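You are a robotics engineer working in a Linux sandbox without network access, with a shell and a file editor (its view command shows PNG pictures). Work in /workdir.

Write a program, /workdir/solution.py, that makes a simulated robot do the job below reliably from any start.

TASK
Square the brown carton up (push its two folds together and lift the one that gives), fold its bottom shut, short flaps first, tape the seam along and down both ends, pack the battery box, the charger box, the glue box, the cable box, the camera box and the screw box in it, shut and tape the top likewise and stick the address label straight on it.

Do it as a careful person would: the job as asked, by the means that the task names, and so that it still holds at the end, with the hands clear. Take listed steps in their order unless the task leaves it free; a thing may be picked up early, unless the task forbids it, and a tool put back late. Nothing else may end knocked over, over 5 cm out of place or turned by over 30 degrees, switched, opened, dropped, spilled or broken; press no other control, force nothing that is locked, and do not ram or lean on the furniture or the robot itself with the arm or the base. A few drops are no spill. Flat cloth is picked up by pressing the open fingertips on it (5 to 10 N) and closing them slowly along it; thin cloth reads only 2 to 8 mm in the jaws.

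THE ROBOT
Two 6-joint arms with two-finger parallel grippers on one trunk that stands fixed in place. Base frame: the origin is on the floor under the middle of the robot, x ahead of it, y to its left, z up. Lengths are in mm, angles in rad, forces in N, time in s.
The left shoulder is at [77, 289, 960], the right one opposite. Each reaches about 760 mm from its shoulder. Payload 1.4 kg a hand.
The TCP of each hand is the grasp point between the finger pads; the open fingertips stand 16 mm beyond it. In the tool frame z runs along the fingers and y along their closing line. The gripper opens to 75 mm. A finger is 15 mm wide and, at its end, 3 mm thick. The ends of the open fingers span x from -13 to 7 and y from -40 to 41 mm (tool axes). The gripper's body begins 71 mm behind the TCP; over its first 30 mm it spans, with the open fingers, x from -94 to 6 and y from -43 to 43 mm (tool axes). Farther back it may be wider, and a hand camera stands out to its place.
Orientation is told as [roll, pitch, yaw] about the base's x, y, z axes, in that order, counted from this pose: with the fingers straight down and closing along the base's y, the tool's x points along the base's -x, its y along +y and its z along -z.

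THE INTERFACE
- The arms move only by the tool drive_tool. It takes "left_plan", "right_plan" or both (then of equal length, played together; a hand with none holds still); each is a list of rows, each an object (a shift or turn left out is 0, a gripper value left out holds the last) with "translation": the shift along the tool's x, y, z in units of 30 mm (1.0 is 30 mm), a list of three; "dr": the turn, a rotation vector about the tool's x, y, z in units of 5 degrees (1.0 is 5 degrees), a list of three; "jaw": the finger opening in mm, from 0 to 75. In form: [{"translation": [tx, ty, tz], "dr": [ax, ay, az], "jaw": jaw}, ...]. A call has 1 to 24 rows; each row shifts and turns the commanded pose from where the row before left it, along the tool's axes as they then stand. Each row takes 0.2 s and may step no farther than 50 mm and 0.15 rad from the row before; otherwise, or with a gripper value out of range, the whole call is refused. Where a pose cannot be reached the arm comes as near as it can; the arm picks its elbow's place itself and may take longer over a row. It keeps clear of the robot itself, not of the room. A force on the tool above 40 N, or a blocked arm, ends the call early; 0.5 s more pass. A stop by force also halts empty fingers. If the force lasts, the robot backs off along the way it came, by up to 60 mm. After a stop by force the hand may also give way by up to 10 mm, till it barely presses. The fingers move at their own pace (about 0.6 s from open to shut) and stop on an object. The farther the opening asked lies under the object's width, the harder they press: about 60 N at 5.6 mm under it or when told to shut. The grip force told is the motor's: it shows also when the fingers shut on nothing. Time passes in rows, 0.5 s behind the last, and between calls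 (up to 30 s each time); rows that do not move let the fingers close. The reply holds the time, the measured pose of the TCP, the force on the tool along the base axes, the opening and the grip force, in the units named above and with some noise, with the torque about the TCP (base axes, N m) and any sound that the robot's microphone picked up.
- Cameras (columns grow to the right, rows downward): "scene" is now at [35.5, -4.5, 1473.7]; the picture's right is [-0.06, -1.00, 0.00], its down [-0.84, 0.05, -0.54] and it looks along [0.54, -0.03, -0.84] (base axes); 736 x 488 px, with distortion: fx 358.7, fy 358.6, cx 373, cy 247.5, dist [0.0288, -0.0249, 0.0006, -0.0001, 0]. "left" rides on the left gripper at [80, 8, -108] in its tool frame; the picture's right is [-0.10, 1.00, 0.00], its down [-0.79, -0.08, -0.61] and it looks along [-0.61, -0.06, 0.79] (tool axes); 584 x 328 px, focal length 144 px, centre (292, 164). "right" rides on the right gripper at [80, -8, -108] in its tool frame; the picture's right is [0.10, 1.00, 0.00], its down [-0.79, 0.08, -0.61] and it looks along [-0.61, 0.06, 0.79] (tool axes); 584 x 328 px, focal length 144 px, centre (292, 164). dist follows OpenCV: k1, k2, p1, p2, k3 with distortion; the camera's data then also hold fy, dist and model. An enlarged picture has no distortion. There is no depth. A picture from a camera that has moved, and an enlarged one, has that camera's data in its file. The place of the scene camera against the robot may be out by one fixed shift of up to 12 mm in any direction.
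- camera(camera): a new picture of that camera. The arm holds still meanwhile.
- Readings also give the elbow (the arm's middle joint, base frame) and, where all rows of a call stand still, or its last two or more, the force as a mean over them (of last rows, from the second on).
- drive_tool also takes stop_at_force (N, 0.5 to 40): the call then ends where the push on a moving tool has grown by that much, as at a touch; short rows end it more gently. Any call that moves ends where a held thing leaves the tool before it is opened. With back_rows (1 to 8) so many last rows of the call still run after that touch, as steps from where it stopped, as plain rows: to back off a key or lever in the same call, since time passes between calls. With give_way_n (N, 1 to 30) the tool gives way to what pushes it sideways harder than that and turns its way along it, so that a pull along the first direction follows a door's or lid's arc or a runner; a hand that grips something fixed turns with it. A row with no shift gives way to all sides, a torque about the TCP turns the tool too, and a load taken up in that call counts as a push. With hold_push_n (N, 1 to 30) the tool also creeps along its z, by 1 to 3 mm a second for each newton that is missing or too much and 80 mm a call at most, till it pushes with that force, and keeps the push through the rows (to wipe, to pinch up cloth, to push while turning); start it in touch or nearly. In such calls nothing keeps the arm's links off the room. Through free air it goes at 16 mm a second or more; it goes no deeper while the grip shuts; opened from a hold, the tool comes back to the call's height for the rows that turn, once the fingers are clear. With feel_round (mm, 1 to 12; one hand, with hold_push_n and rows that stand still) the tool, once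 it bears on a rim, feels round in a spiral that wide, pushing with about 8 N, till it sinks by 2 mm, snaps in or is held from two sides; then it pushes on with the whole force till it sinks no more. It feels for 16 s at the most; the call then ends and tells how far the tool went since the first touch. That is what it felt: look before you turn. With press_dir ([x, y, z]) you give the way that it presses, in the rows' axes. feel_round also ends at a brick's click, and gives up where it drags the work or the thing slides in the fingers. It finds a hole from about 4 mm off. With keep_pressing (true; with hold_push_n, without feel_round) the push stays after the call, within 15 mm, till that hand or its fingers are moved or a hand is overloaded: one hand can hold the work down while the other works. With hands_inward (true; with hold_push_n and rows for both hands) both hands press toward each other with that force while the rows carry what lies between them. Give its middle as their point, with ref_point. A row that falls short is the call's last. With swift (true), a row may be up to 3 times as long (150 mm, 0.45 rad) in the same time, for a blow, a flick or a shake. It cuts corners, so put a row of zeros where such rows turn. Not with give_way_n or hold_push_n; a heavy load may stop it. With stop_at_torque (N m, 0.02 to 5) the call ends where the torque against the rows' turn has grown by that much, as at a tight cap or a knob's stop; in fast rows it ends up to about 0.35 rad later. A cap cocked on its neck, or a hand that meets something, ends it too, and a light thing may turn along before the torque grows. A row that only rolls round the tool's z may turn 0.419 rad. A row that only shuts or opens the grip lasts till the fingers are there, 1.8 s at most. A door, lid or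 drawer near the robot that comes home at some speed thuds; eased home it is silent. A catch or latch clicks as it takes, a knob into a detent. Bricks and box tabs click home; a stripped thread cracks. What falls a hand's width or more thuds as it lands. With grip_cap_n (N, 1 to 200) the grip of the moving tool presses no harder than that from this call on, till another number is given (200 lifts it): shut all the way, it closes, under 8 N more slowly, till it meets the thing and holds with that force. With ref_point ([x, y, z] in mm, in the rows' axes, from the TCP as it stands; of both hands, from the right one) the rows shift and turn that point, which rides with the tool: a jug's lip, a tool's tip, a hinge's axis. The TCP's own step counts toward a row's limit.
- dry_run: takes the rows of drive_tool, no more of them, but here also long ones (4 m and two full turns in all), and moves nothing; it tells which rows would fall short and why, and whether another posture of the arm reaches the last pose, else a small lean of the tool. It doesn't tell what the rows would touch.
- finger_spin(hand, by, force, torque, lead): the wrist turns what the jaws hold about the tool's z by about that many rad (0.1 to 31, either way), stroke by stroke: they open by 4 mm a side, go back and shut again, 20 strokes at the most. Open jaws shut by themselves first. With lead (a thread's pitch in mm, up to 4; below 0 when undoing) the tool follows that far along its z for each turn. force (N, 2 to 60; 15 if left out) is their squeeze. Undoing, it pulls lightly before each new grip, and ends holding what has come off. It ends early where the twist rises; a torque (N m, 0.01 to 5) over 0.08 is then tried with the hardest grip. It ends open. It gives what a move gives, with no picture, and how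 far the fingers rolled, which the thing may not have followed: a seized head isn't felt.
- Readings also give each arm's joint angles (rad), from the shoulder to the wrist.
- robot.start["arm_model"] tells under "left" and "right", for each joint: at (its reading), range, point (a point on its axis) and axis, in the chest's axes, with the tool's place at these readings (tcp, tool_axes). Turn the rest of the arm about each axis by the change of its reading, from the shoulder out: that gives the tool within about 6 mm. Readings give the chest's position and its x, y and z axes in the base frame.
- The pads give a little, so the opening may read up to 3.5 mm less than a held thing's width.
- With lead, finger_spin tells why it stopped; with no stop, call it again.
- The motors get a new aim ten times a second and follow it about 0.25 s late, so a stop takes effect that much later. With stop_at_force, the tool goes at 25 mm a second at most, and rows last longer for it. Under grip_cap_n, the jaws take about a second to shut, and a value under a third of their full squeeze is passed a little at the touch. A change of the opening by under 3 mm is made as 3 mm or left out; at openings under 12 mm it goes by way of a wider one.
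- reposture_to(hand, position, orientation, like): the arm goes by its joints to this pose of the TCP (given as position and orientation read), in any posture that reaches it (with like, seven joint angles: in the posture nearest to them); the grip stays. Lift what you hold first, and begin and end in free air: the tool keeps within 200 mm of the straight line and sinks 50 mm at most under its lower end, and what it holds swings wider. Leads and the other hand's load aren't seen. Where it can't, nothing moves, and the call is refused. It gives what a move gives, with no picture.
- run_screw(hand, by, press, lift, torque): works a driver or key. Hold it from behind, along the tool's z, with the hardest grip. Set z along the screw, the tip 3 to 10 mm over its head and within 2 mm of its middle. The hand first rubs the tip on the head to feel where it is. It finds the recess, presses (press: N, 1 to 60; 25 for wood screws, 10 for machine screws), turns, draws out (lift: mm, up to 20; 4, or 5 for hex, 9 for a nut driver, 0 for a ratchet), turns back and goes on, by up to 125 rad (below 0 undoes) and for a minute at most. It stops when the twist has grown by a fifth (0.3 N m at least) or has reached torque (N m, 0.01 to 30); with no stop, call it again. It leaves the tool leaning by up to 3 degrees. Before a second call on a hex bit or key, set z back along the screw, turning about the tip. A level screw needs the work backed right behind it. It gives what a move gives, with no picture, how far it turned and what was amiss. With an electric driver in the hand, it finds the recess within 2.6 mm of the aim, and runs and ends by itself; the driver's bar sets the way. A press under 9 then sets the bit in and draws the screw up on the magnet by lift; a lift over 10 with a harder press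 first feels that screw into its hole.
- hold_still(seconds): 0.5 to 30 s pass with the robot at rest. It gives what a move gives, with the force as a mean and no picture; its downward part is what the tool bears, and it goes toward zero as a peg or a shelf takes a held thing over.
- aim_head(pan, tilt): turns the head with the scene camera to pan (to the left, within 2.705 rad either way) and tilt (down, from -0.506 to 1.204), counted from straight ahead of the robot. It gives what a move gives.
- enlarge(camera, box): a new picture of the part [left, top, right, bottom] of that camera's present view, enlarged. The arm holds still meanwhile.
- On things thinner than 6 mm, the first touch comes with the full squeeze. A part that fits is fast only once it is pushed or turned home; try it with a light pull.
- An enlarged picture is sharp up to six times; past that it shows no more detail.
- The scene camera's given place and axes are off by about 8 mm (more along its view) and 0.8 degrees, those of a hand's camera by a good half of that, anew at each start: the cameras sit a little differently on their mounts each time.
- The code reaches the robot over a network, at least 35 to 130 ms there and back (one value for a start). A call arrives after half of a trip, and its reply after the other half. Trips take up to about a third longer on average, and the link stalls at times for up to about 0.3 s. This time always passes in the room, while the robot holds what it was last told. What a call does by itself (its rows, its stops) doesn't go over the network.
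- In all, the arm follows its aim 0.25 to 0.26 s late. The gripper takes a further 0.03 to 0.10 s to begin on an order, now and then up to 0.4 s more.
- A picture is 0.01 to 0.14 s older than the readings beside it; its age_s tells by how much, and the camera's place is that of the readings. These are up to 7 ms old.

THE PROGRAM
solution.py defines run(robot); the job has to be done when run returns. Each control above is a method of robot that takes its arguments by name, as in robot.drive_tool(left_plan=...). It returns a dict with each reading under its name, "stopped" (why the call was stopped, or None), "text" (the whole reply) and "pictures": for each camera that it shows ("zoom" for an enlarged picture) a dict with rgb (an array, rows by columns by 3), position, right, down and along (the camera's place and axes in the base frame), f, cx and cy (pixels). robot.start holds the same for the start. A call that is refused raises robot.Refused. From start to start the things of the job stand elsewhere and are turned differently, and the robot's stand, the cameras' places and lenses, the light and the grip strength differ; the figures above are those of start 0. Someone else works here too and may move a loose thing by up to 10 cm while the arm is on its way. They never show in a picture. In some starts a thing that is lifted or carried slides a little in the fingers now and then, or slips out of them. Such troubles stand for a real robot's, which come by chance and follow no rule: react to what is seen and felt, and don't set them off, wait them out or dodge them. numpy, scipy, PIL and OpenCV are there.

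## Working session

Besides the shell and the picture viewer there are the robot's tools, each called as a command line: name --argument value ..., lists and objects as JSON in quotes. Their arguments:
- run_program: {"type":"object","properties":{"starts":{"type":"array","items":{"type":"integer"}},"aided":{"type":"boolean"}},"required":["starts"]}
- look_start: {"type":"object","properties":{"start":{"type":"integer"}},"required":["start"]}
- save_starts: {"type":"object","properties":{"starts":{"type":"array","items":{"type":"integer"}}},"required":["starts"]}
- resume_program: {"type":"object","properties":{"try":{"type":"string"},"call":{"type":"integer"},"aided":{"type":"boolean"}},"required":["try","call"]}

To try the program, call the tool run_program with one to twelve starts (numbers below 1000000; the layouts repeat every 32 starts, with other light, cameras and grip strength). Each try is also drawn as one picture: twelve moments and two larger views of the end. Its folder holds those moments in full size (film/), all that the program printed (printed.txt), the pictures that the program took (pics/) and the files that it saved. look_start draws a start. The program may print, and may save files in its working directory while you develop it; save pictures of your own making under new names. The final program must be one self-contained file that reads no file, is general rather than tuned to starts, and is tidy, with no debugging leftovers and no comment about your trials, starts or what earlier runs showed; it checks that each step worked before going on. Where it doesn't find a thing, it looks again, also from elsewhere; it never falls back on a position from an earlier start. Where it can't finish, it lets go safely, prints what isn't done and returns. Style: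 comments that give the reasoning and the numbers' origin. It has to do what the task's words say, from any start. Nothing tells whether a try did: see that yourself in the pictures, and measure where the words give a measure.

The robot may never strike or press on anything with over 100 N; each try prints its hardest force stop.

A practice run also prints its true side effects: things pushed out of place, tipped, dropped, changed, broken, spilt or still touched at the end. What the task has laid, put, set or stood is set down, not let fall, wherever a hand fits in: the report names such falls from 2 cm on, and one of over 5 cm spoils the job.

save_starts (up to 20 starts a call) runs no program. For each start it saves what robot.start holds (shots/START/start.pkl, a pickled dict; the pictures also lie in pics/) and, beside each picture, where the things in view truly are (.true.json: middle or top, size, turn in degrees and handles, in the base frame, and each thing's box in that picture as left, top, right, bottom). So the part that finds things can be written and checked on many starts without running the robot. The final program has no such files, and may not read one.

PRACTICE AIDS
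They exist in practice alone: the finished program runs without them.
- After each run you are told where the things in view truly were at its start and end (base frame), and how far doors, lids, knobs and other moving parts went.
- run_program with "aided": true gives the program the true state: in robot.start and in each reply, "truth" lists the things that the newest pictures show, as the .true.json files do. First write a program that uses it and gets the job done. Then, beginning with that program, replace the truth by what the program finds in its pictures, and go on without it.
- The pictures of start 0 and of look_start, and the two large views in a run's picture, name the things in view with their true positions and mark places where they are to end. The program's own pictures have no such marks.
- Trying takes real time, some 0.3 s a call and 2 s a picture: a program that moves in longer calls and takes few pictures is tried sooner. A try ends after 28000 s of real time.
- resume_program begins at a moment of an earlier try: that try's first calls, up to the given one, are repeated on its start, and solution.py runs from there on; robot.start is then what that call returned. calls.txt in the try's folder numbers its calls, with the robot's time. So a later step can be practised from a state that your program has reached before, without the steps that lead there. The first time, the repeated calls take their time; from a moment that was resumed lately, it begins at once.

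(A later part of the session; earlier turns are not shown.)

run_program --starts '[16,17,18,20,24,27,28,29]' --aided true

```text
start 16: the program ran to its end; ended at 1302 s after 744 calls; force stops 0; side effects: none; picture: runs/098_start16/film.png
truly, at the start (base frame, mm): brown carton middle [473.0, -89.0, 742.0], turned -79.0 degrees; battery box middle [499.0, 137.0, 749.0], turned -145.0 degrees; brown carton inside top [429.0, -97.0, 828.0], turned -79.0 degrees; charger box middle [501.0, 250.0, 757.0], turned -119.0 degrees; glue box middle [520.0, 388.0, 753.0], turned -87.0 degrees; cable box middle [605.0, 243.0, 752.0], turned -1.0 degrees; camera box middle [602.0, 406.0, 751.0], turned -20.0 degrees; screw box middle [403.0, 315.0, 750.0], turned -59.0 degrees; address label middle [754.0, 228.0, 815.0], turned -60.0 degrees; brown carton left bottom flap middle [377.0, -72.0, 749.0], turned to 0.0 degrees (shut 90.0, open 0.0); brown carton front bottom flap middle [380.0, -107.0, 742.0], turned to 0.0 degrees (shut 90.0, open 0.0); brown carton left wall middle [466.0, -54.0, 749.0], turned to 2.0 degrees (shut 90.0, open 0.0); brown carton back bottom flap middle [414.0, -274.0, 752.0], turned to 0.0 degrees (shut 90.0, open 0.0); brown carton left top flap middle [554.0, -37.0, 749.0], turned to 0.0 degrees (shut 90.0, open 0.0); brown carton back wall middle [506.0, -255.0, 752.0], turned to 178.0 degrees (shut 90.0, open 0.0); brown carton back top flap middle [598.0, -237.0, 752.0], turned to 0.0 degrees (shut 90.0, open 0.0)
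truly, at the end (base frame, mm): brown carton middle [499.0, -44.0, 792.0], turned -45.0 degrees; address label middle [410.0, -143.0, 845.0], turned -135.0 degrees
truly, parts that move: brown carton left bottom flap turns from 90 (shut) to 0 (open) degrees: 0 at the start, 0 to 150 on the way, 89.7 at the end; brown carton front bottom flap turns from 90 (shut) to 0 (open) degrees: 0 at the start, -1.8 to 90.3 on the way, 90 at the end; brown carton left wall turns from 90 (shut) to 0 (open) degrees: 2 at the start, 2 to 92.9 on the way, 90.9 at the end; brown carton back bottom flap turns from 90 (shut) to 0 (open) degrees: 0 at the start, -1.6 to 90.3 on the way, 90 at the end; brown carton left top flap turns from 90 (shut) to 0 (open) degrees: 0 at the start, 0 to 156.9 on the way, 92.6 at the end; brown carton back wall turns from 90 (shut) to 0 (open) degrees: 178 at the start, 45 to 178 on the way, 89.1 at the end; brown carton back top flap turns from 90 (shut) to 0 (open) degrees: 0 at the start, 0 to 90.4 on the way, 90.2 at the end; brown carton front top flap turns from 90 (shut) to 0 (open) degrees: 0 at the start, 0 to 90.4 on the way, 90.3 at the end
put the tape gun back: a move was cut short (stopped in row 6 (right hand): the held thing left the tool; the commanded pose is now the measured one)
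the gun has slipped out
The parcel is packed, taped and labelled.

start 17: the program ran to its end; ended at 1560 s after 919 calls; force stops 0; side effects: none; picture: runs/098_start17/film.png
truly, at the start (base frame, mm): battery box middle [440.0, 125.0, 749.0], turned -5.0 degrees; brown carton inside top [478.0, -110.0, 828.0], turned -105.0 degrees; charger box middle [372.0, 358.0, 757.0], turned 110.0 degrees; glue box middle [646.0, 340.0, 753.0], turned 147.0 degrees; cable box middle [500.0, 373.0, 752.0], turned -43.0 degrees; camera box middle [488.0, 252.0, 751.0], turned -101.0 degrees; screw box middle [588.0, 140.0, 750.0], turned -66.0 degrees; address label middle [699.0, 165.0, 815.0], turned -111.0 degrees; brown carton front bottom flap middle [431.0, -97.0, 742.0], turned to 0.0 degrees (shut 90.0, open 0.0); brown carton left bottom flap middle [444.0, -64.0, 749.0], turned to 0.0 degrees (shut 90.0, open 0.0); brown carton back bottom flap middle [385.0, -261.0, 752.0], turned to 0.0 degrees (shut 90.0, open 0.0); brown carton left wall middle [530.0, -88.0, 749.0], turned to 2.0 degrees (shut 90.0, open 0.0); brown carton back wall middle [476.0, -286.0, 752.0], turned to 178.0 degrees (shut 90.0, open 0.0); brown carton left top flap middle [617.0, -112.0, 749.0], turned to 0.0 degrees (shut 90.0, open 0.0); brown carton back top flap middle [566.0, -311.0, 752.0], turned to 0.0 degrees (shut 90.0, open 0.0); label feeder middle [723.0, 156.0, 777.0], turned -111.0 degrees
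truly, at the end (base frame, mm): brown carton middle [503.0, -17.0, 792.0], turned -42.0 degrees; address label middle [699.0, 165.0, 815.0], turned -111.0 degrees
truly, parts that move: brown carton front bottom flap turns from 90 (shut) to 0 (open) degrees: 0 at the start, -0.1 to 90.3 on the way, 90 at the end; brown carton left bottom flap turns from 90 (shut) to 0 (open) degrees: 0 at the start, 0 to 155.1 on the way, 89.7 at the end; brown carton back bottom flap turns from 90 (shut) to 0 (open) degrees: 0 at the start, 0 to 90.3 on the way, 90 at the end; brown carton left wall turns from 90 (shut) to 0 (open) degrees: 2 at the start, 2 to 93.2 on the way, 88.2 at the end; brown carton back wall turns from 90 (shut) to 0 (open) degrees: 178 at the start, 45 to 178 on the way, 91.8 at the end; brown carton left top flap turns from 90 (shut) to 0 (open) degrees: 0 at the start, 0 to 161.6 on the way, 95.4 at the end; brown carton back top flap turns from 90 (shut) to 0 (open) degrees: 0 at the start, 0 to 90.3 on the way, 90.2 at the end; brown carton right bottom flap turns from 90 (shut) to 0 (open) degrees: -0 at the start, -0 to 151.2 on the way, 89.7 at the end
tape the top: the right hand cannot reach [ 532. -552.  830.]
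tape the top: the right hand cannot reach [ 533. -552.  830.]
tape the top: the right hand cannot reach [ 528. -556.  831.]
tape the top: the right hand cannot reach [ 528. -556.  831.]
tape the top: the right hand cannot reach [ 528. -556.  831.]
tape the top: the right hand cannot reach [ 528. -556.  831.]
Not done: tape the top; stick the label on

start 18: the program ran to its end; ended at 1448 s after 817 calls; force stops 0; side effects: none; picture: runs/098_start18/film.png
truly, at the start (base frame, mm): brown carton middle [364.0, -332.0, 742.0], turned -91.0 degrees; battery box middle [304.0, -118.0, 749.0], turned 38.0 degrees; brown carton inside top [320.0, -331.0, 828.0], turned -91.0 degrees; charger box middle [377.0, 21.0, 757.0], turned 16.0 degrees; glue box middle [275.0, 40.0, 753.0], turned 54.0 degrees; cable box middle [442.0, -74.0, 752.0], turned -14.0 degrees; camera box middle [328.0, 143.0, 751.0], turned 112.0 degrees; screw box middle [482.0, 42.0, 750.0], turned -46.0 degrees; address label middle [581.0, 20.0, 815.0], turned -90.0 degrees; brown carton left bottom flap middle [275.0, -295.0, 749.0], turned to 0.0 degrees (shut 90.0, open 0.0); brown carton front bottom flap middle [271.0, -330.0, 742.0], turned to 0.0 degrees (shut 90.0, open 0.0); brown carton left wall middle [365.0, -297.0, 749.0], turned to 2.0 degrees (shut 90.0, open 0.0); brown carton left top flap middle [455.0, -299.0, 749.0], turned to 0.0 degrees (shut 90.0, open 0.0); brown carton front top flap middle [458.0, -335.0, 742.0], turned to 0.0 degrees (shut 90.0, open 0.0); brown carton back bottom flap middle [267.0, -500.0, 752.0], turned to 0.0 degrees (shut 90.0, open 0.0); brown carton back wall middle [360.0, -502.0, 752.0], turned to 178.0 degrees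 (shut 90.0, open 0.0)
truly, at the end (base frame, mm): brown carton middle [502.0, -82.0, 792.0], turned -45.0 degrees; address label middle [414.0, -178.0, 845.0], turned -135.0 degrees; red tape gun middle [436.0, -684.0, 769.0], turned -3.0 degrees
truly, parts that move: brown carton left bottom flap turns from 90 (shut) to 0 (open) degrees: 0 at the start, -1.8 to 159.7 on the way, 89.7 at the end; brown carton front bottom flap turns from 90 (shut) to 0 (open) degrees: 0 at the start, -2.7 to 90.5 on the way, 90 at the end; brown carton left wall turns from 90 (shut) to 0 (open) degrees: 2 at the start, 2 to 119.4 on the way, 90.4 at the end; brown carton left top flap turns from 90 (shut) to 0 (open) degrees: 0 at the start, -0.1 to 157.2 on the way, 93 at the end; brown carton front top flap turns from 90 (shut) to 0 (open) degrees: 0 at the start, 0 to 90.4 on the way, 90.3 at the end; brown carton back bottom flap turns from 90 (shut) to 0 (open) degrees: 0 at the start, -2.8 to 90.5 on the way, 90 at the end; brown carton back wall turns from 90 (shut) to 0 (open) degrees: 178 at the start, 45 to 178 on the way, 89.6 at the end; brown carton back top flap turns from 90 (shut) to 0 (open) degrees: 0 at the start, 0 to 90.4 on the way, 90.2 at the end
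The parcel is packed, taped and labelled.

start 20: the program ran to its end; ended at 2156 s after 1254 calls; force stops 0; side effects: none; picture: runs/098_start20/film.png
truly, at the start (base frame, mm): brown carton middle [395.0, -302.0, 742.0], turned -9.0 degrees; battery box middle [323.0, -38.0, 749.0], turned -24.0 degrees; brown carton inside top [389.0, -346.0, 828.0], turned -9.0 degrees; charger box middle [346.0, 79.0, 757.0], turned -108.0 degrees; glue box middle [499.0, 49.0, 753.0], turned -120.0 degrees; cable box middle [452.0, -96.0, 752.0], turned 103.0 degrees; camera box middle [543.0, -86.0, 751.0], turned -55.0 degrees; screw box middle [578.0, 164.0, 750.0], turned -51.0 degrees; address label middle [633.0, -51.0, 815.0], turned -83.0 degrees; brown carton left wall middle [361.0, -297.0, 749.0], turned to 2.0 degrees (shut 90.0, open 0.0); brown carton left top flap middle [375.0, -208.0, 749.0], turned to 0.0 degrees (shut 90.0, open 0.0); brown carton left bottom flap middle [347.0, -385.0, 749.0], turned to 0.0 degrees (shut 90.0, open 0.0); brown carton front top flap middle [410.0, -209.0, 742.0], turned to 0.0 degrees (shut 90.0, open 0.0); brown carton front bottom flap middle [381.0, -395.0, 742.0], turned to 0.0 degrees (shut 90.0, open 0.0); brown carton back wall middle [563.0, -328.0, 752.0], turned to 178.0 degrees (shut 90.0, open 0.0); brown carton back top flap middle [578.0, -235.0, 752.0], turned to 0.0 degrees (shut 90.0, open 0.0)
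truly, at the end (base frame, mm): brown carton middle [498.0, -58.0, 792.0], turned -45.0 degrees; battery box middle [425.0, -122.0, 756.0], turned 133.0 degrees; charger box middle [473.0, -82.0, 762.0], turned 136.0 degrees; glue box middle [390.0, -167.0, 762.0], turned 136.0 degrees; cable box middle [429.0, -120.0, 777.0], turned 136.0 degrees; camera box middle [476.0, -87.0, 790.0], turned -49.0 degrees; screw box middle [437.0, -121.0, 799.0], turned -45.0 degrees; address label middle [633.0, -51.0, 815.0], turned -83.0 degrees; brown carton back top flap middle [372.0, -181.0, 886.0], turned to -3.3 degrees (shut 90.0, open 0.0)
truly, parts that move: brown carton left wall turns from 90 (shut) to 0 (open) degrees: 2 at the start, 2 to 116.5 on the way, 91 at the end; brown carton left top flap turns from 90 (shut) to 0 (open) degrees: 0 at the start, 0 to 155.4 on the way, 91.8 at the end; brown carton left bottom flap turns from 90 (shut) to 0 (open) degrees: 0 at the start, -1.5 to 160.7 on the way, 89.7 at the end; brown carton front top flap turns from 90 (shut) to 0 (open) degrees: 0 at the start, 0 to 90.5 on the way, 41.2 at the end; brown carton front bottom flap turns from 90 (shut) to 0 (open) degrees: 0 at the start, -2.2 to 90.6 on the way, 90 at the end; brown carton back wall turns from 90 (shut) to 0 (open) degrees: 178 at the start, 45 to 178 on the way, 89 at the end; brown carton back top flap turns from 90 (shut) to 0 (open) degrees: 0 at the start, -3.3 to 52.2 on the way, -3.3 at the end; brown carton right top flap turns from 90 (shut) to 0 (open) degrees: -0 at the start, -0 to 152.3 on the way, 89.9 at the end
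tape the top: the tape does not run along the seam and down both ends
tape the top: the tape does not run along the seam and down both ends
tape the top: the tape does not run along the seam and down both ends
tape the top: the tape does not run along the seam and down both ends
tape the top: the tape does not run along the seam and down both ends
tape the top: the tape does not run along the seam and down both ends
Not done: tape the top; stick the label on

start 24: the program ran to its end; ended at 1393 s after 778 calls; force stops 0; side effects: none; picture: runs/098_start24/film.png
truly, at the start (base frame, mm): brown carton middle [460.0, -189.0, 742.0], turned -74.0 degrees; battery box middle [487.0, 22.0, 749.0], turned 153.0 degrees; brown carton inside top [417.0, -201.0, 828.0], turned -74.0 degrees; charger box middle [323.0, 5.0, 757.0], turned 103.0 degrees; glue box middle [449.0, 125.0, 753.0], turned 155.0 degrees; cable box middle [571.0, 145.0, 752.0], turned 16.0 degrees; camera box middle [327.0, 138.0, 751.0], turned 152.0 degrees; screw box middle [316.0, 231.0, 750.0], turned 23.0 degrees; address label middle [626.0, 26.0, 815.0], turned -119.0 degrees; brown carton left bottom flap middle [364.0, -180.0, 749.0], turned to 0.0 degrees (shut 90.0, open 0.0); brown carton front bottom flap middle [370.0, -215.0, 742.0], turned to 0.1 degrees (shut 90.0, open 0.0); brown carton left wall middle [451.0, -155.0, 749.0], turned to 2.0 degrees (shut 90.0, open 0.0); brown carton left top flap middle [537.0, -130.0, 749.0], turned to 0.0 degrees (shut 90.0, open 0.0); brown carton front top flap middle [551.0, -163.0, 742.0], turned to 0.0 degrees (shut 90.0, open 0.0); brown carton back bottom flap middle [417.0, -378.0, 752.0], turned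 to 0.0 degrees (shut 90.0, open 0.0); brown carton back wall middle [507.0, -352.0, 752.0], turned to 178.0 degrees (shut 90.0, open 0.0)
truly, at the end (base frame, mm): brown carton middle [488.0, -41.0, 792.0], turned -46.0 degrees; address label middle [400.0, -136.0, 845.0], turned -136.0 degrees; red tape gun middle [470.0, -581.0, 769.0], turned 12.0 degrees
truly, parts that move: brown carton left bottom flap turns from 90 (shut) to 0 (open) degrees: 0 at the start, -1.1 to 159.7 on the way, 89.7 at the end; brown carton front bottom flap turns from 90 (shut) to 0 (open) degrees: 0.1 at the start, -0.1 to 90.4 on the way, 90 at the end; brown carton left wall turns from 90 (shut) to 0 (open) degrees: 2 at the start, 2 to 113.1 on the way, 87.9 at the end; brown carton left top flap turns from 90 (shut) to 0 (open) degrees: 0 at the start, -0.4 to 156.7 on the way, 92.6 at the end; brown carton front top flap turns from 90 (shut) to 0 (open) degrees: 0 at the start, -0.7 to 90.3 on the way, 90.3 at the end; brown carton back bottom flap turns from 90 (shut) to 0 (open) degrees: 0 at the start, -1.3 to 90.4 on the way, 90 at the end; brown carton back wall turns from 90 (shut) to 0 (open) degrees: 178 at the start, 45 to 178 on the way, 92.1 at the end; brown carton back top flap turns from 90 (shut) to 0 (open) degrees: -0.1 at the start, -2 to 90.3 on the way, 90.1 at the end
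The parcel is packed, taped and labelled.

start 27: the program ran to its end; ended at 233 s after 159 calls; force stops 0; side effects: none; picture: runs/098_start27/film.png
truly, at the start (base frame, mm): brown carton middle [404.0, -111.0, 742.0], turned -77.0 degrees; battery box middle [307.0, 142.0, 749.0], turned 89.0 degrees; brown carton inside top [360.0, -121.0, 828.0], turned -77.0 degrees; charger box middle [429.0, 88.0, 757.0], turned -25.0 degrees; glue box middle [388.0, 211.0, 753.0], turned 76.0 degrees; cable box middle [511.0, 286.0, 752.0], turned 159.0 degrees; camera box middle [324.0, 370.0, 751.0], turned 158.0 degrees; screw box middle [587.0, -37.0, 750.0], turned 19.0 degrees; address label middle [565.0, 150.0, 815.0], turned -90.0 degrees; brown carton left bottom flap middle [308.0, -97.0, 749.0], turned to 0.0 degrees (shut 90.0, open 0.0); brown carton front bottom flap middle [312.0, -132.0, 742.0], turned to 0.0 degrees (shut 90.0, open 0.0); brown carton left wall middle [396.0, -77.0, 749.0], turned to 2.0 degrees (shut 90.0, open 0.0); brown carton back bottom flap middle [351.0, -298.0, 752.0], turned to 0.0 degrees (shut 90.0, open 0.0); brown carton left top flap middle [483.0, -57.0, 749.0], turned to 0.0 degrees (shut 90.0, open 0.0); brown carton front top flap middle [495.0, -90.0, 742.0], turned to 0.0 degrees (shut 90.0, open 0.0); brown carton back wall middle [442.0, -277.0, 752.0], turned to 178.0 degrees (shut 90.0, open 0.0)
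truly, at the end (base frame, mm): brown carton middle [410.0, -116.0, 742.0], turned -78.0 degrees; battery box middle [307.0, 142.0, 749.0], turned 89.0 degrees; brown carton inside top [367.0, -125.0, 828.0], turned -78.0 degrees; charger box middle [249.0, 432.0, 757.0], turned 0.0 degrees; glue box middle [388.0, 211.0, 753.0], turned 76.0 degrees; cable box middle [511.0, 286.0, 752.0], turned 159.0 degrees; camera box middle [324.0, 370.0, 751.0], turned 158.0 degrees; screw box middle [587.0, -37.0, 750.0], turned 19.0 degrees; address label middle [565.0, 150.0, 815.0], turned -90.0 degrees; brown carton right bottom flap middle [366.0, -335.0, 745.0], turned to -0.0 degrees (shut 90.0, open 0.0); red tape gun middle [442.0, -617.0, 769.0], turned -4.0 degrees; brown carton back bottom flap middle [355.0, -302.0, 752.0], turned to 0.0 degrees (shut 90.0, open 0.0)
truly, parts that move: brown carton left bottom flap turns from 90 (shut) to 0 (open) degrees: 0 at the start, 0 to 0 on the way, 0 at the end; brown carton front bottom flap turns from 90 (shut) to 0 (open) degrees: 0 at the start, 0 to 0 on the way, -0 at the end; brown carton left wall turns from 90 (shut) to 0 (open) degrees: 2 at the start, 2 to 2 on the way, 2 at the end; brown carton back bottom flap turns from 90 (shut) to 0 (open) degrees: 0 at the start, 0 to 0 on the way, 0 at the end; brown carton left top flap turns from 90 (shut) to 0 (open) degrees: 0 at the start, 0 to 0 on the way, 0 at the end; brown carton front top flap turns from 90 (shut) to 0 (open) degrees: 0 at the start, 0 to 0.1 on the way, 0.1 at the end; brown carton back wall turns from 90 (shut) to 0 (open) degrees: 178 at the start, 178 to 178 on the way, 178 at the end; brown carton back top flap turns from 90 (shut)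 to 0 (open) degrees: 0 at the start, 0 to 0 on the way, 0 at the end
make room: the fingers did not close on the screw
make room: the fingers did not close on the screw
make room: the fingers did not close on the screw
make room: the fingers did not close on the screw
make room: the fingers did not close on the screw
make room: the fingers did not close on the screw
Not done: make room; square the carton up; turn its bottom up; fold the bottom flaps; tape the bottom; stand it upright; pack the battery box; pack the charger box; pack the glue box; pack the cable box; pack the camera box; pack the screw box; fold the top flaps; tape the top; stick the label on

start 28: the program ran to its end; ended at 815 s after 475 calls; force stops 0; side effects: order gun is still touched; picture: runs/098_start28/film.png
truly, at the start (base frame, mm): battery box middle [359.0, 137.0, 749.0], turned -175.0 degrees; brown carton inside top [395.0, -105.0, 828.0], turned -90.0 degrees; charger box middle [634.0, 0.0, 757.0], turned -127.0 degrees; glue box middle [317.0, 244.0, 753.0], turned -180.0 degrees; cable box middle [511.0, 201.0, 752.0], turned 155.0 degrees; camera box middle [464.0, 308.0, 751.0], turned 115.0 degrees; screw box middle [334.0, 314.0, 750.0], turned -146.0 degrees; address label middle [615.0, 150.0, 815.0], turned -90.0 degrees; brown carton left bottom flap middle [350.0, -70.0, 749.0], turned to 0.0 degrees (shut 90.0, open 0.0); brown carton front bottom flap middle [346.0, -105.0, 742.0], turned to 0.0 degrees (shut 90.0, open 0.0); brown carton left wall middle [440.0, -70.0, 749.0], turned to 2.0 degrees (shut 90.0, open 0.0); brown carton back bottom flap middle [346.0, -275.0, 752.0], turned to 0.0 degrees (shut 90.0, open 0.0); brown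 carton back wall middle [440.0, -275.0, 752.0], turned to 178.0 degrees (shut 90.0, open 0.0); brown carton left top flap middle [530.0, -70.0, 749.0], turned to 0.0 degrees (shut 90.0, open 0.0); label feeder middle [641.0, 150.0, 777.0], turned -90.0 degrees; brown carton back top flap middle [534.0, -275.0, 752.0], turned to 0.0 degrees (shut 90.0, open 0.0)
truly, at the end (base frame, mm): brown carton middle [369.0, -164.0, 876.0], turned -47.0 degrees; battery box middle [282.0, 418.0, 749.0], turned 90.0 degrees; brown carton inside top [432.0, -105.0, 921.0], turned -47.0 degrees; charger box middle [403.0, 454.0, 757.0], turned 179.0 degrees; glue box middle [317.0, 244.0, 753.0], turned -180.0 degrees; cable box middle [511.0, 201.0, 752.0], turned 155.0 degrees; camera box middle [464.0, 308.0, 751.0], turned 115.0 degrees; screw box middle [334.0, 314.0, 750.0], turned -146.0 degrees; address label middle [615.0, 150.0, 815.0], turned -90.0 degrees; red tape gun middle [96.0, -525.0, 990.0], turned 121.0 degrees
truly, parts that move: brown carton left bottom flap turns from 90 (shut) to 0 (open) degrees: 0 at the start, 0 to 158.7 on the way, 93.7 at the end; brown carton front bottom flap turns from 90 (shut) to 0 (open) degrees: 0 at the start, -0.1 to 90.3 on the way, 90.3 at the end; brown carton left wall turns from 90 (shut) to 0 (open) degrees: 2 at the start, 2 to 93.4 on the way, 92 at the end; brown carton back bottom flap turns from 90 (shut) to 0 (open) degrees: 0 at the start, 0 to 90.4 on the way, 90.3 at the end; brown carton back wall turns from 90 (shut) to 0 (open) degrees: 178 at the start, 45 to 178 on the way, 88 at the end; brown carton left top flap turns from 90 (shut) to 0 (open) degrees: 0 at the start, 0 to 1.3 on the way, 1 at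 the end; brown carton back top flap turns from 90 (shut) to 0 (open) degrees: 0 at the start, -0.9 to 0 on the way, -0.8 at the end; brown carton front top flap turns from 90 (shut) to 0 (open) degrees: 0 at the start, 0 to 1 on the way, 1 at the end
tape the bottom: the left hand cannot reach [469. -24. 970.]
tape the bottom: the left hand cannot reach [468. -25. 970.]
tape the bottom: the left hand cannot reach [468. -25. 970.]
tape the bottom: the left hand cannot reach [468. -25. 970.]
tape the bottom: the left hand cannot reach [468. -25. 970.]
tape the bottom: the left hand cannot reach [468. -26. 970.]
put the tape gun back: the right hand cannot reach [ 403. -596.  824.]
put the tape gun back: the right hand cannot reach [ 403. -596.  824.]
put the tape gun back: the right hand cannot reach [ 403. -596.  824.]
put the tape gun back: the right hand cannot reach [ 403. -596.  824.]
put the tape gun back: the right hand cannot reach [ 403. -596.  824.]
put the tape gun back: the right hand cannot reach [ 403. -596.  824.]
Not done: tape the bottom; stand it upright; pack the battery box; pack the charger box; pack the glue box; pack the cable box; pack the camera box; pack the screw box; fold the top flaps; tape the top; stick the label on; put the tape gun back

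start 29: the program ran to its end; ended at 1365 s after 784 calls; force stops 0; side effects: none; picture: runs/098_start29/film.png
truly, at the start (base frame, mm): battery box middle [277.0, 181.0, 749.0], turned 154.0 degrees; brown carton inside top [405.0, -115.0, 828.0], turned -126.0 degrees; charger box middle [266.0, 331.0, 757.0], turned 54.0 degrees; glue box middle [481.0, 118.0, 753.0], turned -2.0 degrees; cable box middle [423.0, 299.0, 752.0], turned -15.0 degrees; camera box middle [430.0, 206.0, 751.0], turned -176.0 degrees; screw box middle [323.0, 86.0, 750.0], turned -94.0 degrees; address label middle [596.0, 82.0, 815.0], turned -84.0 degrees; brown carton front bottom flap middle [366.0, -86.0, 742.0], turned to 0.0 degrees (shut 90.0, open 0.0); brown carton left bottom flap middle [389.0, -60.0, 749.0], turned to 0.0 degrees (shut 90.0, open 0.0); brown carton back bottom flap middle [266.0, -224.0, 752.0], turned to 0.0 degrees (shut 90.0, open 0.0); brown carton left wall middle [462.0, -113.0, 749.0], turned to 2.0 degrees (shut 90.0, open 0.0); brown carton right bottom flap middle [248.0, -255.0, 745.0], turned to -0.0 degrees (shut 90.0, open 0.0); brown carton back wall middle [342.0, -279.0, 752.0], turned to 178.0 degrees (shut 90.0, open 0.0); brown carton left top flap middle [535.0, -166.0, 749.0], turned to 0.0 degrees (shut 90.0, open 0.0); brown carton front top flap middle [518.0, -197.0, 742.0], turned to 0.0 degrees (shut 90.0, open 0.0)
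truly, at the end (base frame, mm): brown carton middle [502.0, -61.0, 792.0], turned -48.0 degrees; address label middle [405.0, -157.0, 845.0], turned -135.0 degrees; red tape gun middle [479.0, -613.0, 769.0], turned 7.0 degrees
truly, parts that move: brown carton front bottom flap turns from 90 (shut) to 0 (open) degrees: 0 at the start, -0.1 to 90.4 on the way, 90 at the end; brown carton left bottom flap turns from 90 (shut) to 0 (open) degrees: 0 at the start, -2 to 162.7 on the way, 89.7 at the end; brown carton back bottom flap turns from 90 (shut) to 0 (open) degrees: 0 at the start, -1.1 to 90.4 on the way, 90 at the end; brown carton left wall turns from 90 (shut) to 0 (open) degrees: 2 at the start, 2 to 123.2 on the way, 88.2 at the end; brown carton right bottom flap turns from 90 (shut) to 0 (open) degrees: -0 at the start, -0 to 148.6 on the way, 89.7 at the end; brown carton back wall turns from 90 (shut) to 0 (open) degrees: 178 at the start, 45 to 178 on the way, 91.8 at the end; brown carton left top flap turns from 90 (shut) to 0 (open) degrees: 0 at the start, 0 to 159.5 on the way, 94 at the end; brown carton front top flap turns from 90 (shut) to 0 (open) degrees: 0 at the start, 0 to 90.4 on the way, 90.2 at the end
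pack the battery box: a move was cut short (stopped in row 5 (left hand): the held thing left the tool; the commanded pose is now the measured one)
the battery has slipped out
The parcel is packed, taped and labelled.
```

```bash
cd /workdir && cat src/bot.py src/poses.py
```

```text
class Failed(Exception):
    """A step could not be done; the text says which."""


def blend(a, b, t):
    return a[0] + (b[0] - a[0]) * t, a[1] @ from_rotvec(rotvec(a[1].T @ b[1]) * t)


def apart(a, b):
    """Distance (mm) and angle (degrees) between two poses."""
    return float(np.linalg.norm(a[0] - b[0])), math.degrees(np.linalg.norm(rotvec(a[1].T @ b[1])))


# Each joint is a spring (N m per rad) with dry friction (the lag in rad at which it starts to move).
STIFFNESS = vec(80, 80, 80, 10, 10, 10)
EMPTY = np.zeros((0, 4))
TRIM_LIMIT = vec(20, 30, 30, 60, 60, 60) / 1000


def stiction(q):
    """The shoulder's friction grows with the load, that is with how far out the wrist is."""
    out = UPPER * math.sin(q[1]) + FORE * math.sin(q[1] + q[2] - FORE_BEND)
    return vec(4.5, 3.5 + 0.029 * abs(out), 9, 10, 9, 8) / 1000


class Arm:
    """One arm's wanted pose, and the command that makes the soft joints arrive there."""

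    def __init__(self, hand, reply):
        self.hand = hand
        self.push = np.zeros(3)
        self.load = (0.0, np.zeros(3))
        self.point, self.carried = TIP, EMPTY
        self.zero, self.base = np.zeros(6), np.zeros(3)
        self.longest_lead = 78.0
        self.restart(reply)

    def place(self, q):
        """Where the tool truly is at these joint readings."""
        p, R = pose_for(self.hand, q + self.zero)
        return p + self.base, R

    def joints(self, p, R):
        """The joint readings at which the tool truly has this pose."""
        q = joints_for(self.hand, p - self.base, R)
        return None if q is None else q - self.zero

    def calibrate(self, error):
        self.zero, self.base = np.radians(error[:6]), error[6:].copy()
        self.goal = self.place(self.q)

    def restart(self, reply):
        self.sent = read_pose(reply, self.hand)
        self.q = read_joints(reply, self.hand)
        self.goal = self.place(self.q)
        self.drag, self.trim, self.push = np.zeros(6), np.zeros((2, 6)), np.zeros(3)

    def lever(self, q, point):
        """Joint torques per newton along x, y and z at this point of the tool frame."""
        J = jacobian(self.hand, q)
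        return J[:3].T + np.cross(J[3:].T, pose_for(self.hand, q)[1] @ point / 1000)

    def bend(self, q, push):
        """How far each joint's spring is wound up by the load and by a push at the working point. The robot takes an
        arm for blocked that stays 0.25 rad or 100 mm behind its command, so the push is kept a good way below that."""
        wound = self.lever(q, self.load[1])[:, 2] * self.load[0] / STIFFNESS if self.load[0] else np.zeros(6)
        if np.any(push):
            pushing = self.lever(q, self.point) @ push / STIFFNESS
            wound += pushing / max(1, np.abs(pushing).max() / 0.18, apart(pose_for(self.hand, q), pose_for(self.hand, q + pushing))[0] / self.longest_lead)
        return wound

    def lead(self):
        """How far each joint's command runs ahead for friction; trim corrects it for either way."""
        return self.drag * stiction(self.q) + (self.trim[0] * (1 - self.drag) + self.trim[1] * (1 + self.drag)) / 2

    def command(self, pose, push):
        q = self.joints(*pose)
        if q is None:
            raise Failed(f"the {self.hand} hand cannot reach {np.round(pose[0])}")
        self.drag = np.clip(self.drag + (q - self.q) / 0.003, -1, 1)
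        self.goal, self.q, self.push = pose, q, push
        return pose_for(self.hand, np.clip(q + self.lead() + self.bend(q, push), LOW + 0.004, HIGH - 0.004))


class Arms:
    """Both arms, driven through absolute poses (position, orientation matrix) in the base frame."""

    def __init__(self, robot):
        self.robot = robot
        self.reply = robot.start
        self.arm = {h: Arm(h, robot.start) for h in HANDS}

    def start_afresh(self):
        """The rows count from the commanded pose, which a stop leaves only roughly known. A move by the joints to
        where the hand is (a little off, if that is too near the robot's stand) makes it known again."""
        for hand, arm in self.arm.items():
            p, R = read_pose(self.reply, hand)
            for away in (0, 15, 40):
                with contextlib.suppress(self.robot.Refused):
                    self.reply = self.robot.reposture_to(hand=hand, position=(p + away * unit(X + Z)).tolist(),
                                                         orientation=self.reply[hand + "_orientation"], like=self.reply[hand + "_joint angles"])
                    p = p + away * unit(X + Z)
                    break
            arm.restart(self.reply)
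            arm.sent = p, R

    def pose(self, hand):
        return self.arm[hand].place(read_joints(self.reply, hand))

    def reach(self, hand, pose):
        return slack(self.arm[hand].joints(*pose))

    def goal(self, hand):
        return self.arm[hand].goal

    def width(self, hand):
        return float(self.reply[hand + "_width"])

    def lag(self, hand):
        """How far the working point is short of its goal."""
        return self.spot(hand, self.goal(hand)) - self.spot(hand)

    def play(self, paths, jaw=None, push=None, **options):
        """One pose a row for each hand, while the push (N) ramps to the given one."""
        count = len(next(iter(paths.values())))
        ramps = {h: (self.arm[h].push, np.array((push or {}).get(h, self.arm[h].push), float)) for h in paths}
        commands = [{h: self.arm[h].sent for h in paths}]
        for i in range(count):
            a = commands[-1]
            b = {h: self.arm[h].command(paths[h][i], f0 + (f1 - f0) * (i + 1) / count) for h, (f0, f1) in ramps.items()}
            # A row may be 50 mm and 8.6 degrees at most.
            n = max(1, *(math.ceil(max(d / 48, t / 8.4)) for d, t in (apart(a[h], b[h]) for h in paths)))
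            commands += [{h: blend(a[h], b[h], (k + 1) / n) for h in paths} for k in range(n)]
        for first in range(0, len(commands) - 1, 24):
            self.send(commands[first:first + 25], jaw or {}, options)

    def send(self, commands, jaw, options):
        """One call, from the first of these commands through the others."""
        plans = {}
        for hand in commands[0]:
            steps = [compose(inverse(a[hand]), b[hand]) for a, b in zip(commands, commands[1:])]
            plans[hand + "_plan"] = [{"translation": (p / 30).tolist(), "dr": (np.degrees(rotvec(R)) / 5).tolist()} for p, R in steps]
            if hand in jaw:
                plans[hand + "_plan"][0]["jaw"] = float(jaw[hand])
            self.arm[hand].sent = commands[-1][hand]
        self.reply = self.robot.drive_tool(**plans, **options)
        trouble = self.reply["stopped"] or " ".join(str(value) for key, value in self.reply.items() if "out of reach" in key)
        if trouble:
            for hand in commands[0]:
                if "blocked" in trouble and hand in trouble:
                    self.arm[hand].longest_lead -= 5
            self.start_afresh()
            raise Failed(f"a move was cut short ({trouble})")

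    def follow(self, ways, step=30.0, swing=7.0, rows=1, **options):
        """Go straight from pose to pose, at most step mm and swing degrees a row; hands keep in step."""
        paths = {h: [] for h in ways}
        last = {h: self.goal(h) for h in ways}
        for i in range(len(next(iter(ways.values())))):
            n = max(rows, *(math.ceil(max(d / step, t / swing) - 1e-6) for d, t in (apart(last[h], w[i]) for h, w in ways.items())))
            for h, w in ways.items():
                paths[h] += [blend(last[h], w[i], (k + 1) / n) for k in range(n)]
                last[h] = w[i]
        self.play(paths, **options)

    def line(self, hand, pose, jaw=None, push=None, **options):
        self.follow({hand: [pose]}, jaw=None if jaw is None else {hand: jaw},
                    push=None if push is None else {hand: push}, **options)

    def together(self, pose_of, push_of=None, **options):
        """Both hands go straight to their poses; pose and push are functions of the hand."""
        self.follow(both(lambda hand: [pose_of(hand)]), push=push_of and both(push_of), **options)

    def shift(self, hand, by, **options):
        self.line(hand, shifted(self.goal(hand), by), **options)

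    def arc(self, hand, stops, pace=1.0):
        """The poses, a row apart, as the joints turn evenly from one of these joint readings to the next."""
        path = []
        for a, b in zip(stops, stops[1:]):
            for n in itertools.count(max(1, int(np.abs(b - a).max() / 0.15))):
                leg = [self.arm[hand].place(a + (b - a) * k / n) for k in range(n + 1)]
                if all(d < 38 * pace and t < 7.2 * pace for d, t in map(apart, leg, leg[1:])):
                    break
            path += leg[1:]
        return path

    def settle(self, *hands, within=1.5, tries=4):
        """In free air: lead each joint on by what it still lacks."""
        for _ in range(tries):
            off = [h for h in hands if np.any(np.array(apart(self.pose(h), self.goal(h))) > (within, max(0.6, within / 2)))]
            if not off:
                return
            for hand in off:
                arm = self.arm[hand]
                lack = arm.q - read_joints(self.reply, hand)
                lack[np.abs(lack) < (0.0015, 0.0015, 0.0015, 0.003, 0.003, 0.005)] = 0
                arm.trim = np.clip(arm.trim + lack * np.array([arm.drag < -0.9, arm.drag > 0.9]), -TRIM_LIMIT, TRIM_LIMIT)
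                arm.drag = np.where(lack != 0, np.sign(lack), arm.drag)
            self.play({h: [self.goal(h)] for h in off})

    def spot(self, hand, pose=None):
        """Where the working point (fingertip, roller) is, now or at the given pose."""
        p, R = pose or self.pose(hand)
        return p + R @ self.arm[hand].point

    def bear(self, hand, pose, push, **options):
        """Press down on something. The goal then goes to the height at which the hand has come to rest, so that it
        presses with just that push."""
        self.line(hand, pose, push=push, **options)
        for _ in range(2):
            self.shift(hand, -np.clip(self.lag(hand)[2], -8, 8) * Z, rows=2)

    def hold(self, seconds):
        self.reply = self.robot.hold_still(seconds=seconds)

    def grip(self, hand, jaw, **options):
        self.play({hand: [self.goal(hand)]}, jaw={hand: jaw}, **options)
        return self.width(hand)


# ---------------------------------------------------------------- the hands' poses at the carton

def ledge_pose(place, ahead, height):
    """The left fingertip's corner at the near edge of the flat carton, leant so far that the rising flap misses
    it; leant more to the right where the carton is hard to reach."""
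    return tip_at(local(place, ahead, -16, height), leaning(place[2], 34, -np.clip(25 - (place[1] + 150) / 4, 25, 45), 90), TIP_CORNER)


def lifting_pose(place, angle, table=TABLE + 2.5):
    """The right fingers as a wedge under the right fold; as that rises they move to the face of its wall."""
    R = leaning(place[2] - 12, 10, 40)
    at_fold = local(place, -35, -HALF_LONG - 172 * cos(angle), table + 2 + 172 * sin(angle)) + R[:, 2] * min(4 + angle, 25)
    on_wall = local(place, -20, -HALF_LONG - 150 * cos(angle) - 8 * sin(angle), table + 2 + 150 * sin(angle) - 8 * cos(angle))
    return tip_at(at_fold + (on_wall - at_fold) * np.clip((angle - 60) / 30, 0, 1), R)


def poke_pose(hand, stop, lean, off=0.0):
    """A shut fingertip on an end wall. A stop is the point between the fingertips, the carton's yaw and how far it
    has been tipped; the lean is forward and inward."""
    (point, yaw, tipped), side = stop, SIDE[hand]
    return tip_at(point + turn(Z, yaw) @ Y * side * (HALF_LONG + 3 + off), leaning(yaw, lean[0] - tipped, -lean[1] * side))


def short_flap_pose(hand, place, top, angle, off=3.0):
    """A fingertip outside a short flap. Past 100 degrees it moves toward the crease and stands more upright,
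    to stay clear of the end wall."""
    side, past = SIDE[hand], max(angle - 100, 0)
    arm = 68 - 0.3 * past
    point = local(place, 0, side * (HALF_LONG + 1 - arm * sin(angle) + off * cos(angle)), top - 4 + arm * cos(angle) + off * sin(angle))
    return tip_at(point, leaning(place[2], 5, -side * (28 - 0.3 * past), 90 * side))


def long_flap_pose(hand, place, top, angle, off=3.0):
    """The left fingertip outside the near long flap, the right one outside the far flap, leant as its reach needs."""
    side, arm = SIDE[hand], 70 - 0.2 * max(angle - 50, 0)
    point = local(place, -side * (HALF_WIDE + 2 - arm * sin(angle) + off * cos(angle)), 5 * side - 5, top - 1 + arm * cos(angle) + off * sin(angle))
    forward = 10 if hand == "left" else np.clip(6 + (math.hypot(place[0] + 25, place[1] + 280) - 450) / 2.5, 6, 24)
    return tip_at(point, leaning(place[2], forward, -48 * side, 90 * side))


def straddle_pose(place, top, above):
    """The open left fingers astride the seam, one on each long flap. They stand as upright as the arm's reach
    allows: so they can press hardest."""
    lean = max(25 + (math.hypot(place[0] - 60, place[1] - 300) - 550) / 5, 21) + above / 6
    return tip_at(local(place, 0, 45, top + 1 + above), leaning(place[2], 0, -lean, 90), TIP_CORNER)


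def pin_pose(place, top, above):
    """The left fingertip on the far flap, beside the roller's track."""
    return tip_at(local(place, 66, 30, top + above), leaning(place[2] - 142, 52, 0, -90))


def peering_pose(place, top):
    """The right hand beside the far right end wall, which the scene camera cannot see."""
    return tip_at(local(place, 30, -210, top), leaning(place[2], 60, 0))


def taping_pose(place, held, along, height, pitch, aside=0.0):
    """The right hand level, across the seam, with the gun's head down and pitched toward the way it goes. The
    place given is the roller's; held is the gun's pose in the tool frame."""
    gun = tip_at(local(place, aside, along, height), leaning(place[2], 90, 0, pitch) @ TAPE_GRIP[1].T, ROLLER)
    return compose(gun, inverse(held))


def balls_of(name, pose):
    """Balls that cover a box or the gun at this pose."""
    if name == "gun":
        balls = np.array([(*ROLL, 56), (*ROLLER, 14), (*(ROLL + ROLLER) / 2, 30), (-110, HANDLE_Y, 0, 17), (-142, HANDLE_Y, 0, 17)])
    else:
        length, width, height = BOXES[name]
        balls = np.array([(x * (length - height), y * (width - height), height, height) for x in (-1, 0, 1) for y in (-1, 1)]) / 2
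    return carried_along(balls, pose)


def hand_for(name):
    return "right" if name == "gun" else "left"


def frame_of(name, state):
    return on_table(state, GUN_HEIGHT if name == "gun" else TABLE)


def grasps_for(name, upright=False):
    """Tool poses in a thing's own frame, the plainest first. For packing only nearly upright ones will do; they hold
    a box 18 mm off its middle, so that the hand's bulk and its camera both fit between the carton's ends. A thing that
    lies far off and crosswise is taken askew."""
    if name == "gun":
        others = [(skew, forward, roll) for skew in (0, 25, -25) for forward, roll in ((0, 0), (15, 0), (30, 0), (40, 0), (15, 180), (-15, 180), (-15, 0))]
        return [TAPE_GRIP] + [(CARRY_POINT, leaning(skew, forward, 0, roll)) for skew, forward, roll in others if not upright]
    length, _, height = BOXES[name]
    slants = [(0, 0), (0, 9), (0, -9), *itertools.product((20, -20), (0, 9, -9, 15, -15))]
    leans = [(0, 10, 0)] if upright else [(skew, f * s, side) for skew, side in slants for f in range(0, 61, 10) for s in (1, -1)]
    yaws = (0, 180) if upright or length > 60 else (0, 180, 90, 270)
    return [tip_at(turn(Z, yaw) @ vec(18 * upright, 0, max(height - 15, 5 + 10 * abs(sin(forward)))), leaning(yaw + skew, forward, side))
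            for skew, forward, side in leans for yaw in yaws]


def skew_of(grasp):
    return wrap(heading(grasp[1][:, 1]), 90)


def squared(grasp):
    """The grasp once the closing fingers have turned the thing square to them."""
    return grasp[0], turn(Z, -skew_of(grasp)) @ grasp[1]


def width_in(name, grasp):
    """How wide the thing is between the fingers, which cover some 30 mm of its length."""
    across = 21.0 if name == "gun" else BOXES[name][1 if abs(grasp[1][1, 1]) > 0.7 else 0]
    return (across + 30 * abs(sin(skew_of(grasp)))) / cos(skew_of(grasp))


# Where each box goes: how far ahead of the carton's middle, on which other box, and how far the hand leans for it
# to get its bulk past the wall. The ends stay free for the short flaps to swing in.
LANES = {"battery": (-3, (), 0), "charger": (54, (), 22), "glue": (-55, (), -14),
         "cable": (-3, ("battery",), 0), "camera": (50, ("charger",), 18), "screw": (-3, ("battery", "cable"), 0)}


def packing_pose(place, name, grasp):
    """The left hand lengthwise in the carton, camera to the left: only so does it fit in."""
    ahead, under, lean = LANES[name]
    height = TABLE + 2 * CARD + sum(BOXES[other][2] for other in under) + BOXES[name][1] / 2 * abs(sin(lean))
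    K = turn(Z, place[2]) @ turn(Y, -lean) @ turn(Z, 90 if grasp[1][0, 0] > 0 else -90)
    return compose((local(place, ahead, 0, height), K), grasp)


def entry_pose(place, lean):
    """A held box just over the open top flaps."""
    return tip_at(local(place, 0, -12, MIDDLE[3] + HALF_HIGH + FLAP + 42), leaning(place[2], lean * 2 / 3, -lean, 90))


def label_pose(place, along, height, roll, skew, lean=55):
    """One left finger over the label and one under it, pitched about its short side; skew brings the arm in from the left."""
    return tip_at(local(place, along, 0, height), turn(Z, place[2]) @ turn(Y, 90 - lean) @ leaning(skew, 90, 0, roll))


def label_spot(place):
    """On the near long flap, long side along the seam, as the board shows it."""
    return vec(*local(place, -42, 0, 0)[:2], place[2] - 90)


def dab_pose(spot, along, across, above=0.0):
    """The right fingertip on the label."""
    return tip_at(local(spot, along, across, TOP[3] + above), leaning(spot[2], -25, 25))


def poke_point(place, tipped, offset):
    """The point between the fingertips: so far from the walls' middle toward the top flaps."""
    return local(place, 0, 0, MIDDLE[tipped]) + turn(Z, place[2]) @ turn(Y, 90 * tipped) @ X * offset


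def moving_way(start, end, tipped):
    """Stops that take the carton elsewhere, held over its centre of mass. On its taped bottom it is slid, as it may
    be too heavy for the fingertips; else it is lifted a little, so that no open flap catches on the table."""
    a, b = (poke_point(place, tipped, (0, -10, 0, 18)[tipped]) for place in (start, end))
    way = [(a + (b - a) * t, start[2] + (end[2] - start[2]) * t, 0) for t in (0, 0.25, 0.5, 0.75, 1)]
    return way if tipped == 3 else [way[0], *((point + 7 * Z, yaw, 0) for point, yaw, _ in way), way[-1]]


def tipping_way(start, end, tipped):
    """Stops that turn the carton a quarter round its centre of mass, its lowest edge 20 mm over the table. It comes
    toward the robot before it goes aside, to pass the label feeder."""
    offset = 13 if tipped else 0
    a, b = poke_point(start, tipped, offset), poke_point(end, tipped + 1, offset)
    way = [(a, start[2], 0)]
    for angle in range(0, 91, 15):
        point = a + (b - a) * vec(sin(angle), angle / 90, 0)
        point[2] = TABLE + 20 + (a[2] - TABLE) * cos(angle) + (b[2] - TABLE) * sin(angle)
        way.append((point, start[2] + (end[2] - start[2]) * angle / 90, angle))
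    return way + [(b - Z, end[2], 90)]


def swept_by(way):
    """Balls on the open tube's faces at each of these stops."""
    grid = np.array(list(itertools.product(np.linspace(-1, 1, 7), np.linspace(-1, 1, 7), (-1, 0, 1))))
    points = np.vstack([point + grid * (HALF_HIGH + FLAP, HALF_LONG, HALF_WIDE) @ (turn(Z, yaw) @ turn(Y, angle)).T for point, yaw, angle in way])
    return np.column_stack([points, np.full(len(points), CARD)])


def squeeze_for(way):
    """Newtons on each end wall: turning the carton over in the air needs more than shifting it."""
    return 10.0 if way[-1][2] else 8.0


def flat_between(a, b, t):
    """The flat carton part of the way from one place to another, turning about its own middle."""
    start, end = local(a, 0, -HALF_WIDE, 0), local(b, 0, -HALF_WIDE, 0)
    yaw = a[2] + wrap(b[2] - a[2]) * t
    return vec(*local((*(start + (end - start) * t)[:2], yaw), 0, HALF_WIDE, 0)[:2], yaw)


def flat_footprint(place, left=HALF_LONG):
    return footprint(place, (-HALF_HIGH - FLAP, HALF_HIGH + FLAP), (-HALF_LONG - 2 * HALF_WIDE, left))
```

```bash
cd /workdir && grep -n 'EXC\|=====\|TAPE\|FOLDED' runs/098_start17/log.txt | cut -c1-170 | tail -22; echo; grep -n 'EXC\|=====' runs/098_start28/log.txt | cut -c1-170 | head -20
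```

```text
467:[410  714] ===== pack the glue box
491:[432  749] ===== pack the cable box
518:[457  787] ===== pack the camera box
545:[482  828] ===== pack the screw box
572:[507  867] ===== fold the top flaps
592:[525  897]  FOLDED inside [397.0, -48.0, 748.0] -92.0 fb=90 lb=90 bb=90 lw=88 lt=162 rb=90 rw=88 rt=147 
621:[553  946]  FOLDED inside [397.0, -48.0, 748.0] -92.0 fb=90 bb=90 lt=96 bt=90 ft=86 rw=88 rt=90 
628:[560  971] ===== tape the top
732:[656 1119]   EXC put Failed('the right hand cannot reach [ 532. -552.  830.]')
733:[656 1119]  EXC tape Failed('the right hand cannot reach [ 532. -552.  830.]')
787:[705 1201]   EXC put Failed('the right hand cannot reach [ 533. -552.  830.]')
788:[705 1201]  EXC tape Failed('the right hand cannot reach [ 533. -552.  830.]')
843:[755 1284]   EXC put Failed('the right hand cannot reach [ 528. -556.  831.]')
844:[755 1284]  EXC tape Failed('the right hand cannot reach [ 528. -556.  831.]')
900:[806 1366]   EXC put Failed('the right hand cannot reach [ 528. -556.  831.]')
901:[806 1366]  EXC tape Failed('the right hand cannot reach [ 528. -556.  831.]')
955:[855 1448]   EXC put Failed('the right hand cannot reach [ 528. -556.  831.]')
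956:[855 1448]  EXC tape Failed('the right hand cannot reach [ 528. -556.  831.]')
1011:[905 1530]   EXC put Failed('the right hand cannot reach [ 528. -556.  831.]')
1012:[905 1530]  EXC tape Failed('the right hand cannot reach [ 528. -556.  831.]')
1017:[908 1534] ===== put the tape gun back
1030:[918 1556] ===== clear the hands

1:[  0    0] ===== look round
47:[ 42   82] ===== make room
93:[ 80  145] ===== square the carton up
173:[137  266] ===== turn its bottom up
212:[162  309] ===== fold the bottom flaps
261:[208  408] ===== tape the bottom
342:[282  521]   EXC lay_tape Failed('the left hand cannot reach [469. -24. 970.]')
343:[282  521]  EXC tape Failed('the left hand cannot reach [469. -24. 970.]')
415:[316  572]   EXC lay_tape Failed('the left hand cannot reach [468. -25. 970.]')
416:[316  572]  EXC tape Failed('the left hand cannot reach [468. -25. 970.]')
487:[349  623]   EXC lay_tape Failed('the left hand cannot reach [468. -25. 970.]')
488:[349  623]  EXC tape Failed('the left hand cannot reach [468. -25. 970.]')
559:[382  673]   EXC lay_tape Failed('the left hand cannot reach [468. -25. 970.]')
560:[382  673]  EXC tape Failed('the left hand cannot reach [468. -25. 970.]')
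632:[416  724]   EXC lay_tape Failed('the left hand cannot reach [468. -25. 970.]')
633:[416  724]  EXC tape Failed('the left hand cannot reach [468. -25. 970.]')
705:[450  776]   EXC lay_tape Failed('the left hand cannot reach [468. -26. 970.]')
706:[450  776]  EXC tape Failed('the left hand cannot reach [468. -26. 970.]')
711:[453  780] ===== put the tape gun back
714:[453  780]   EXC put Failed('the right hand cannot reach [ 403. -596.  824.]')
```

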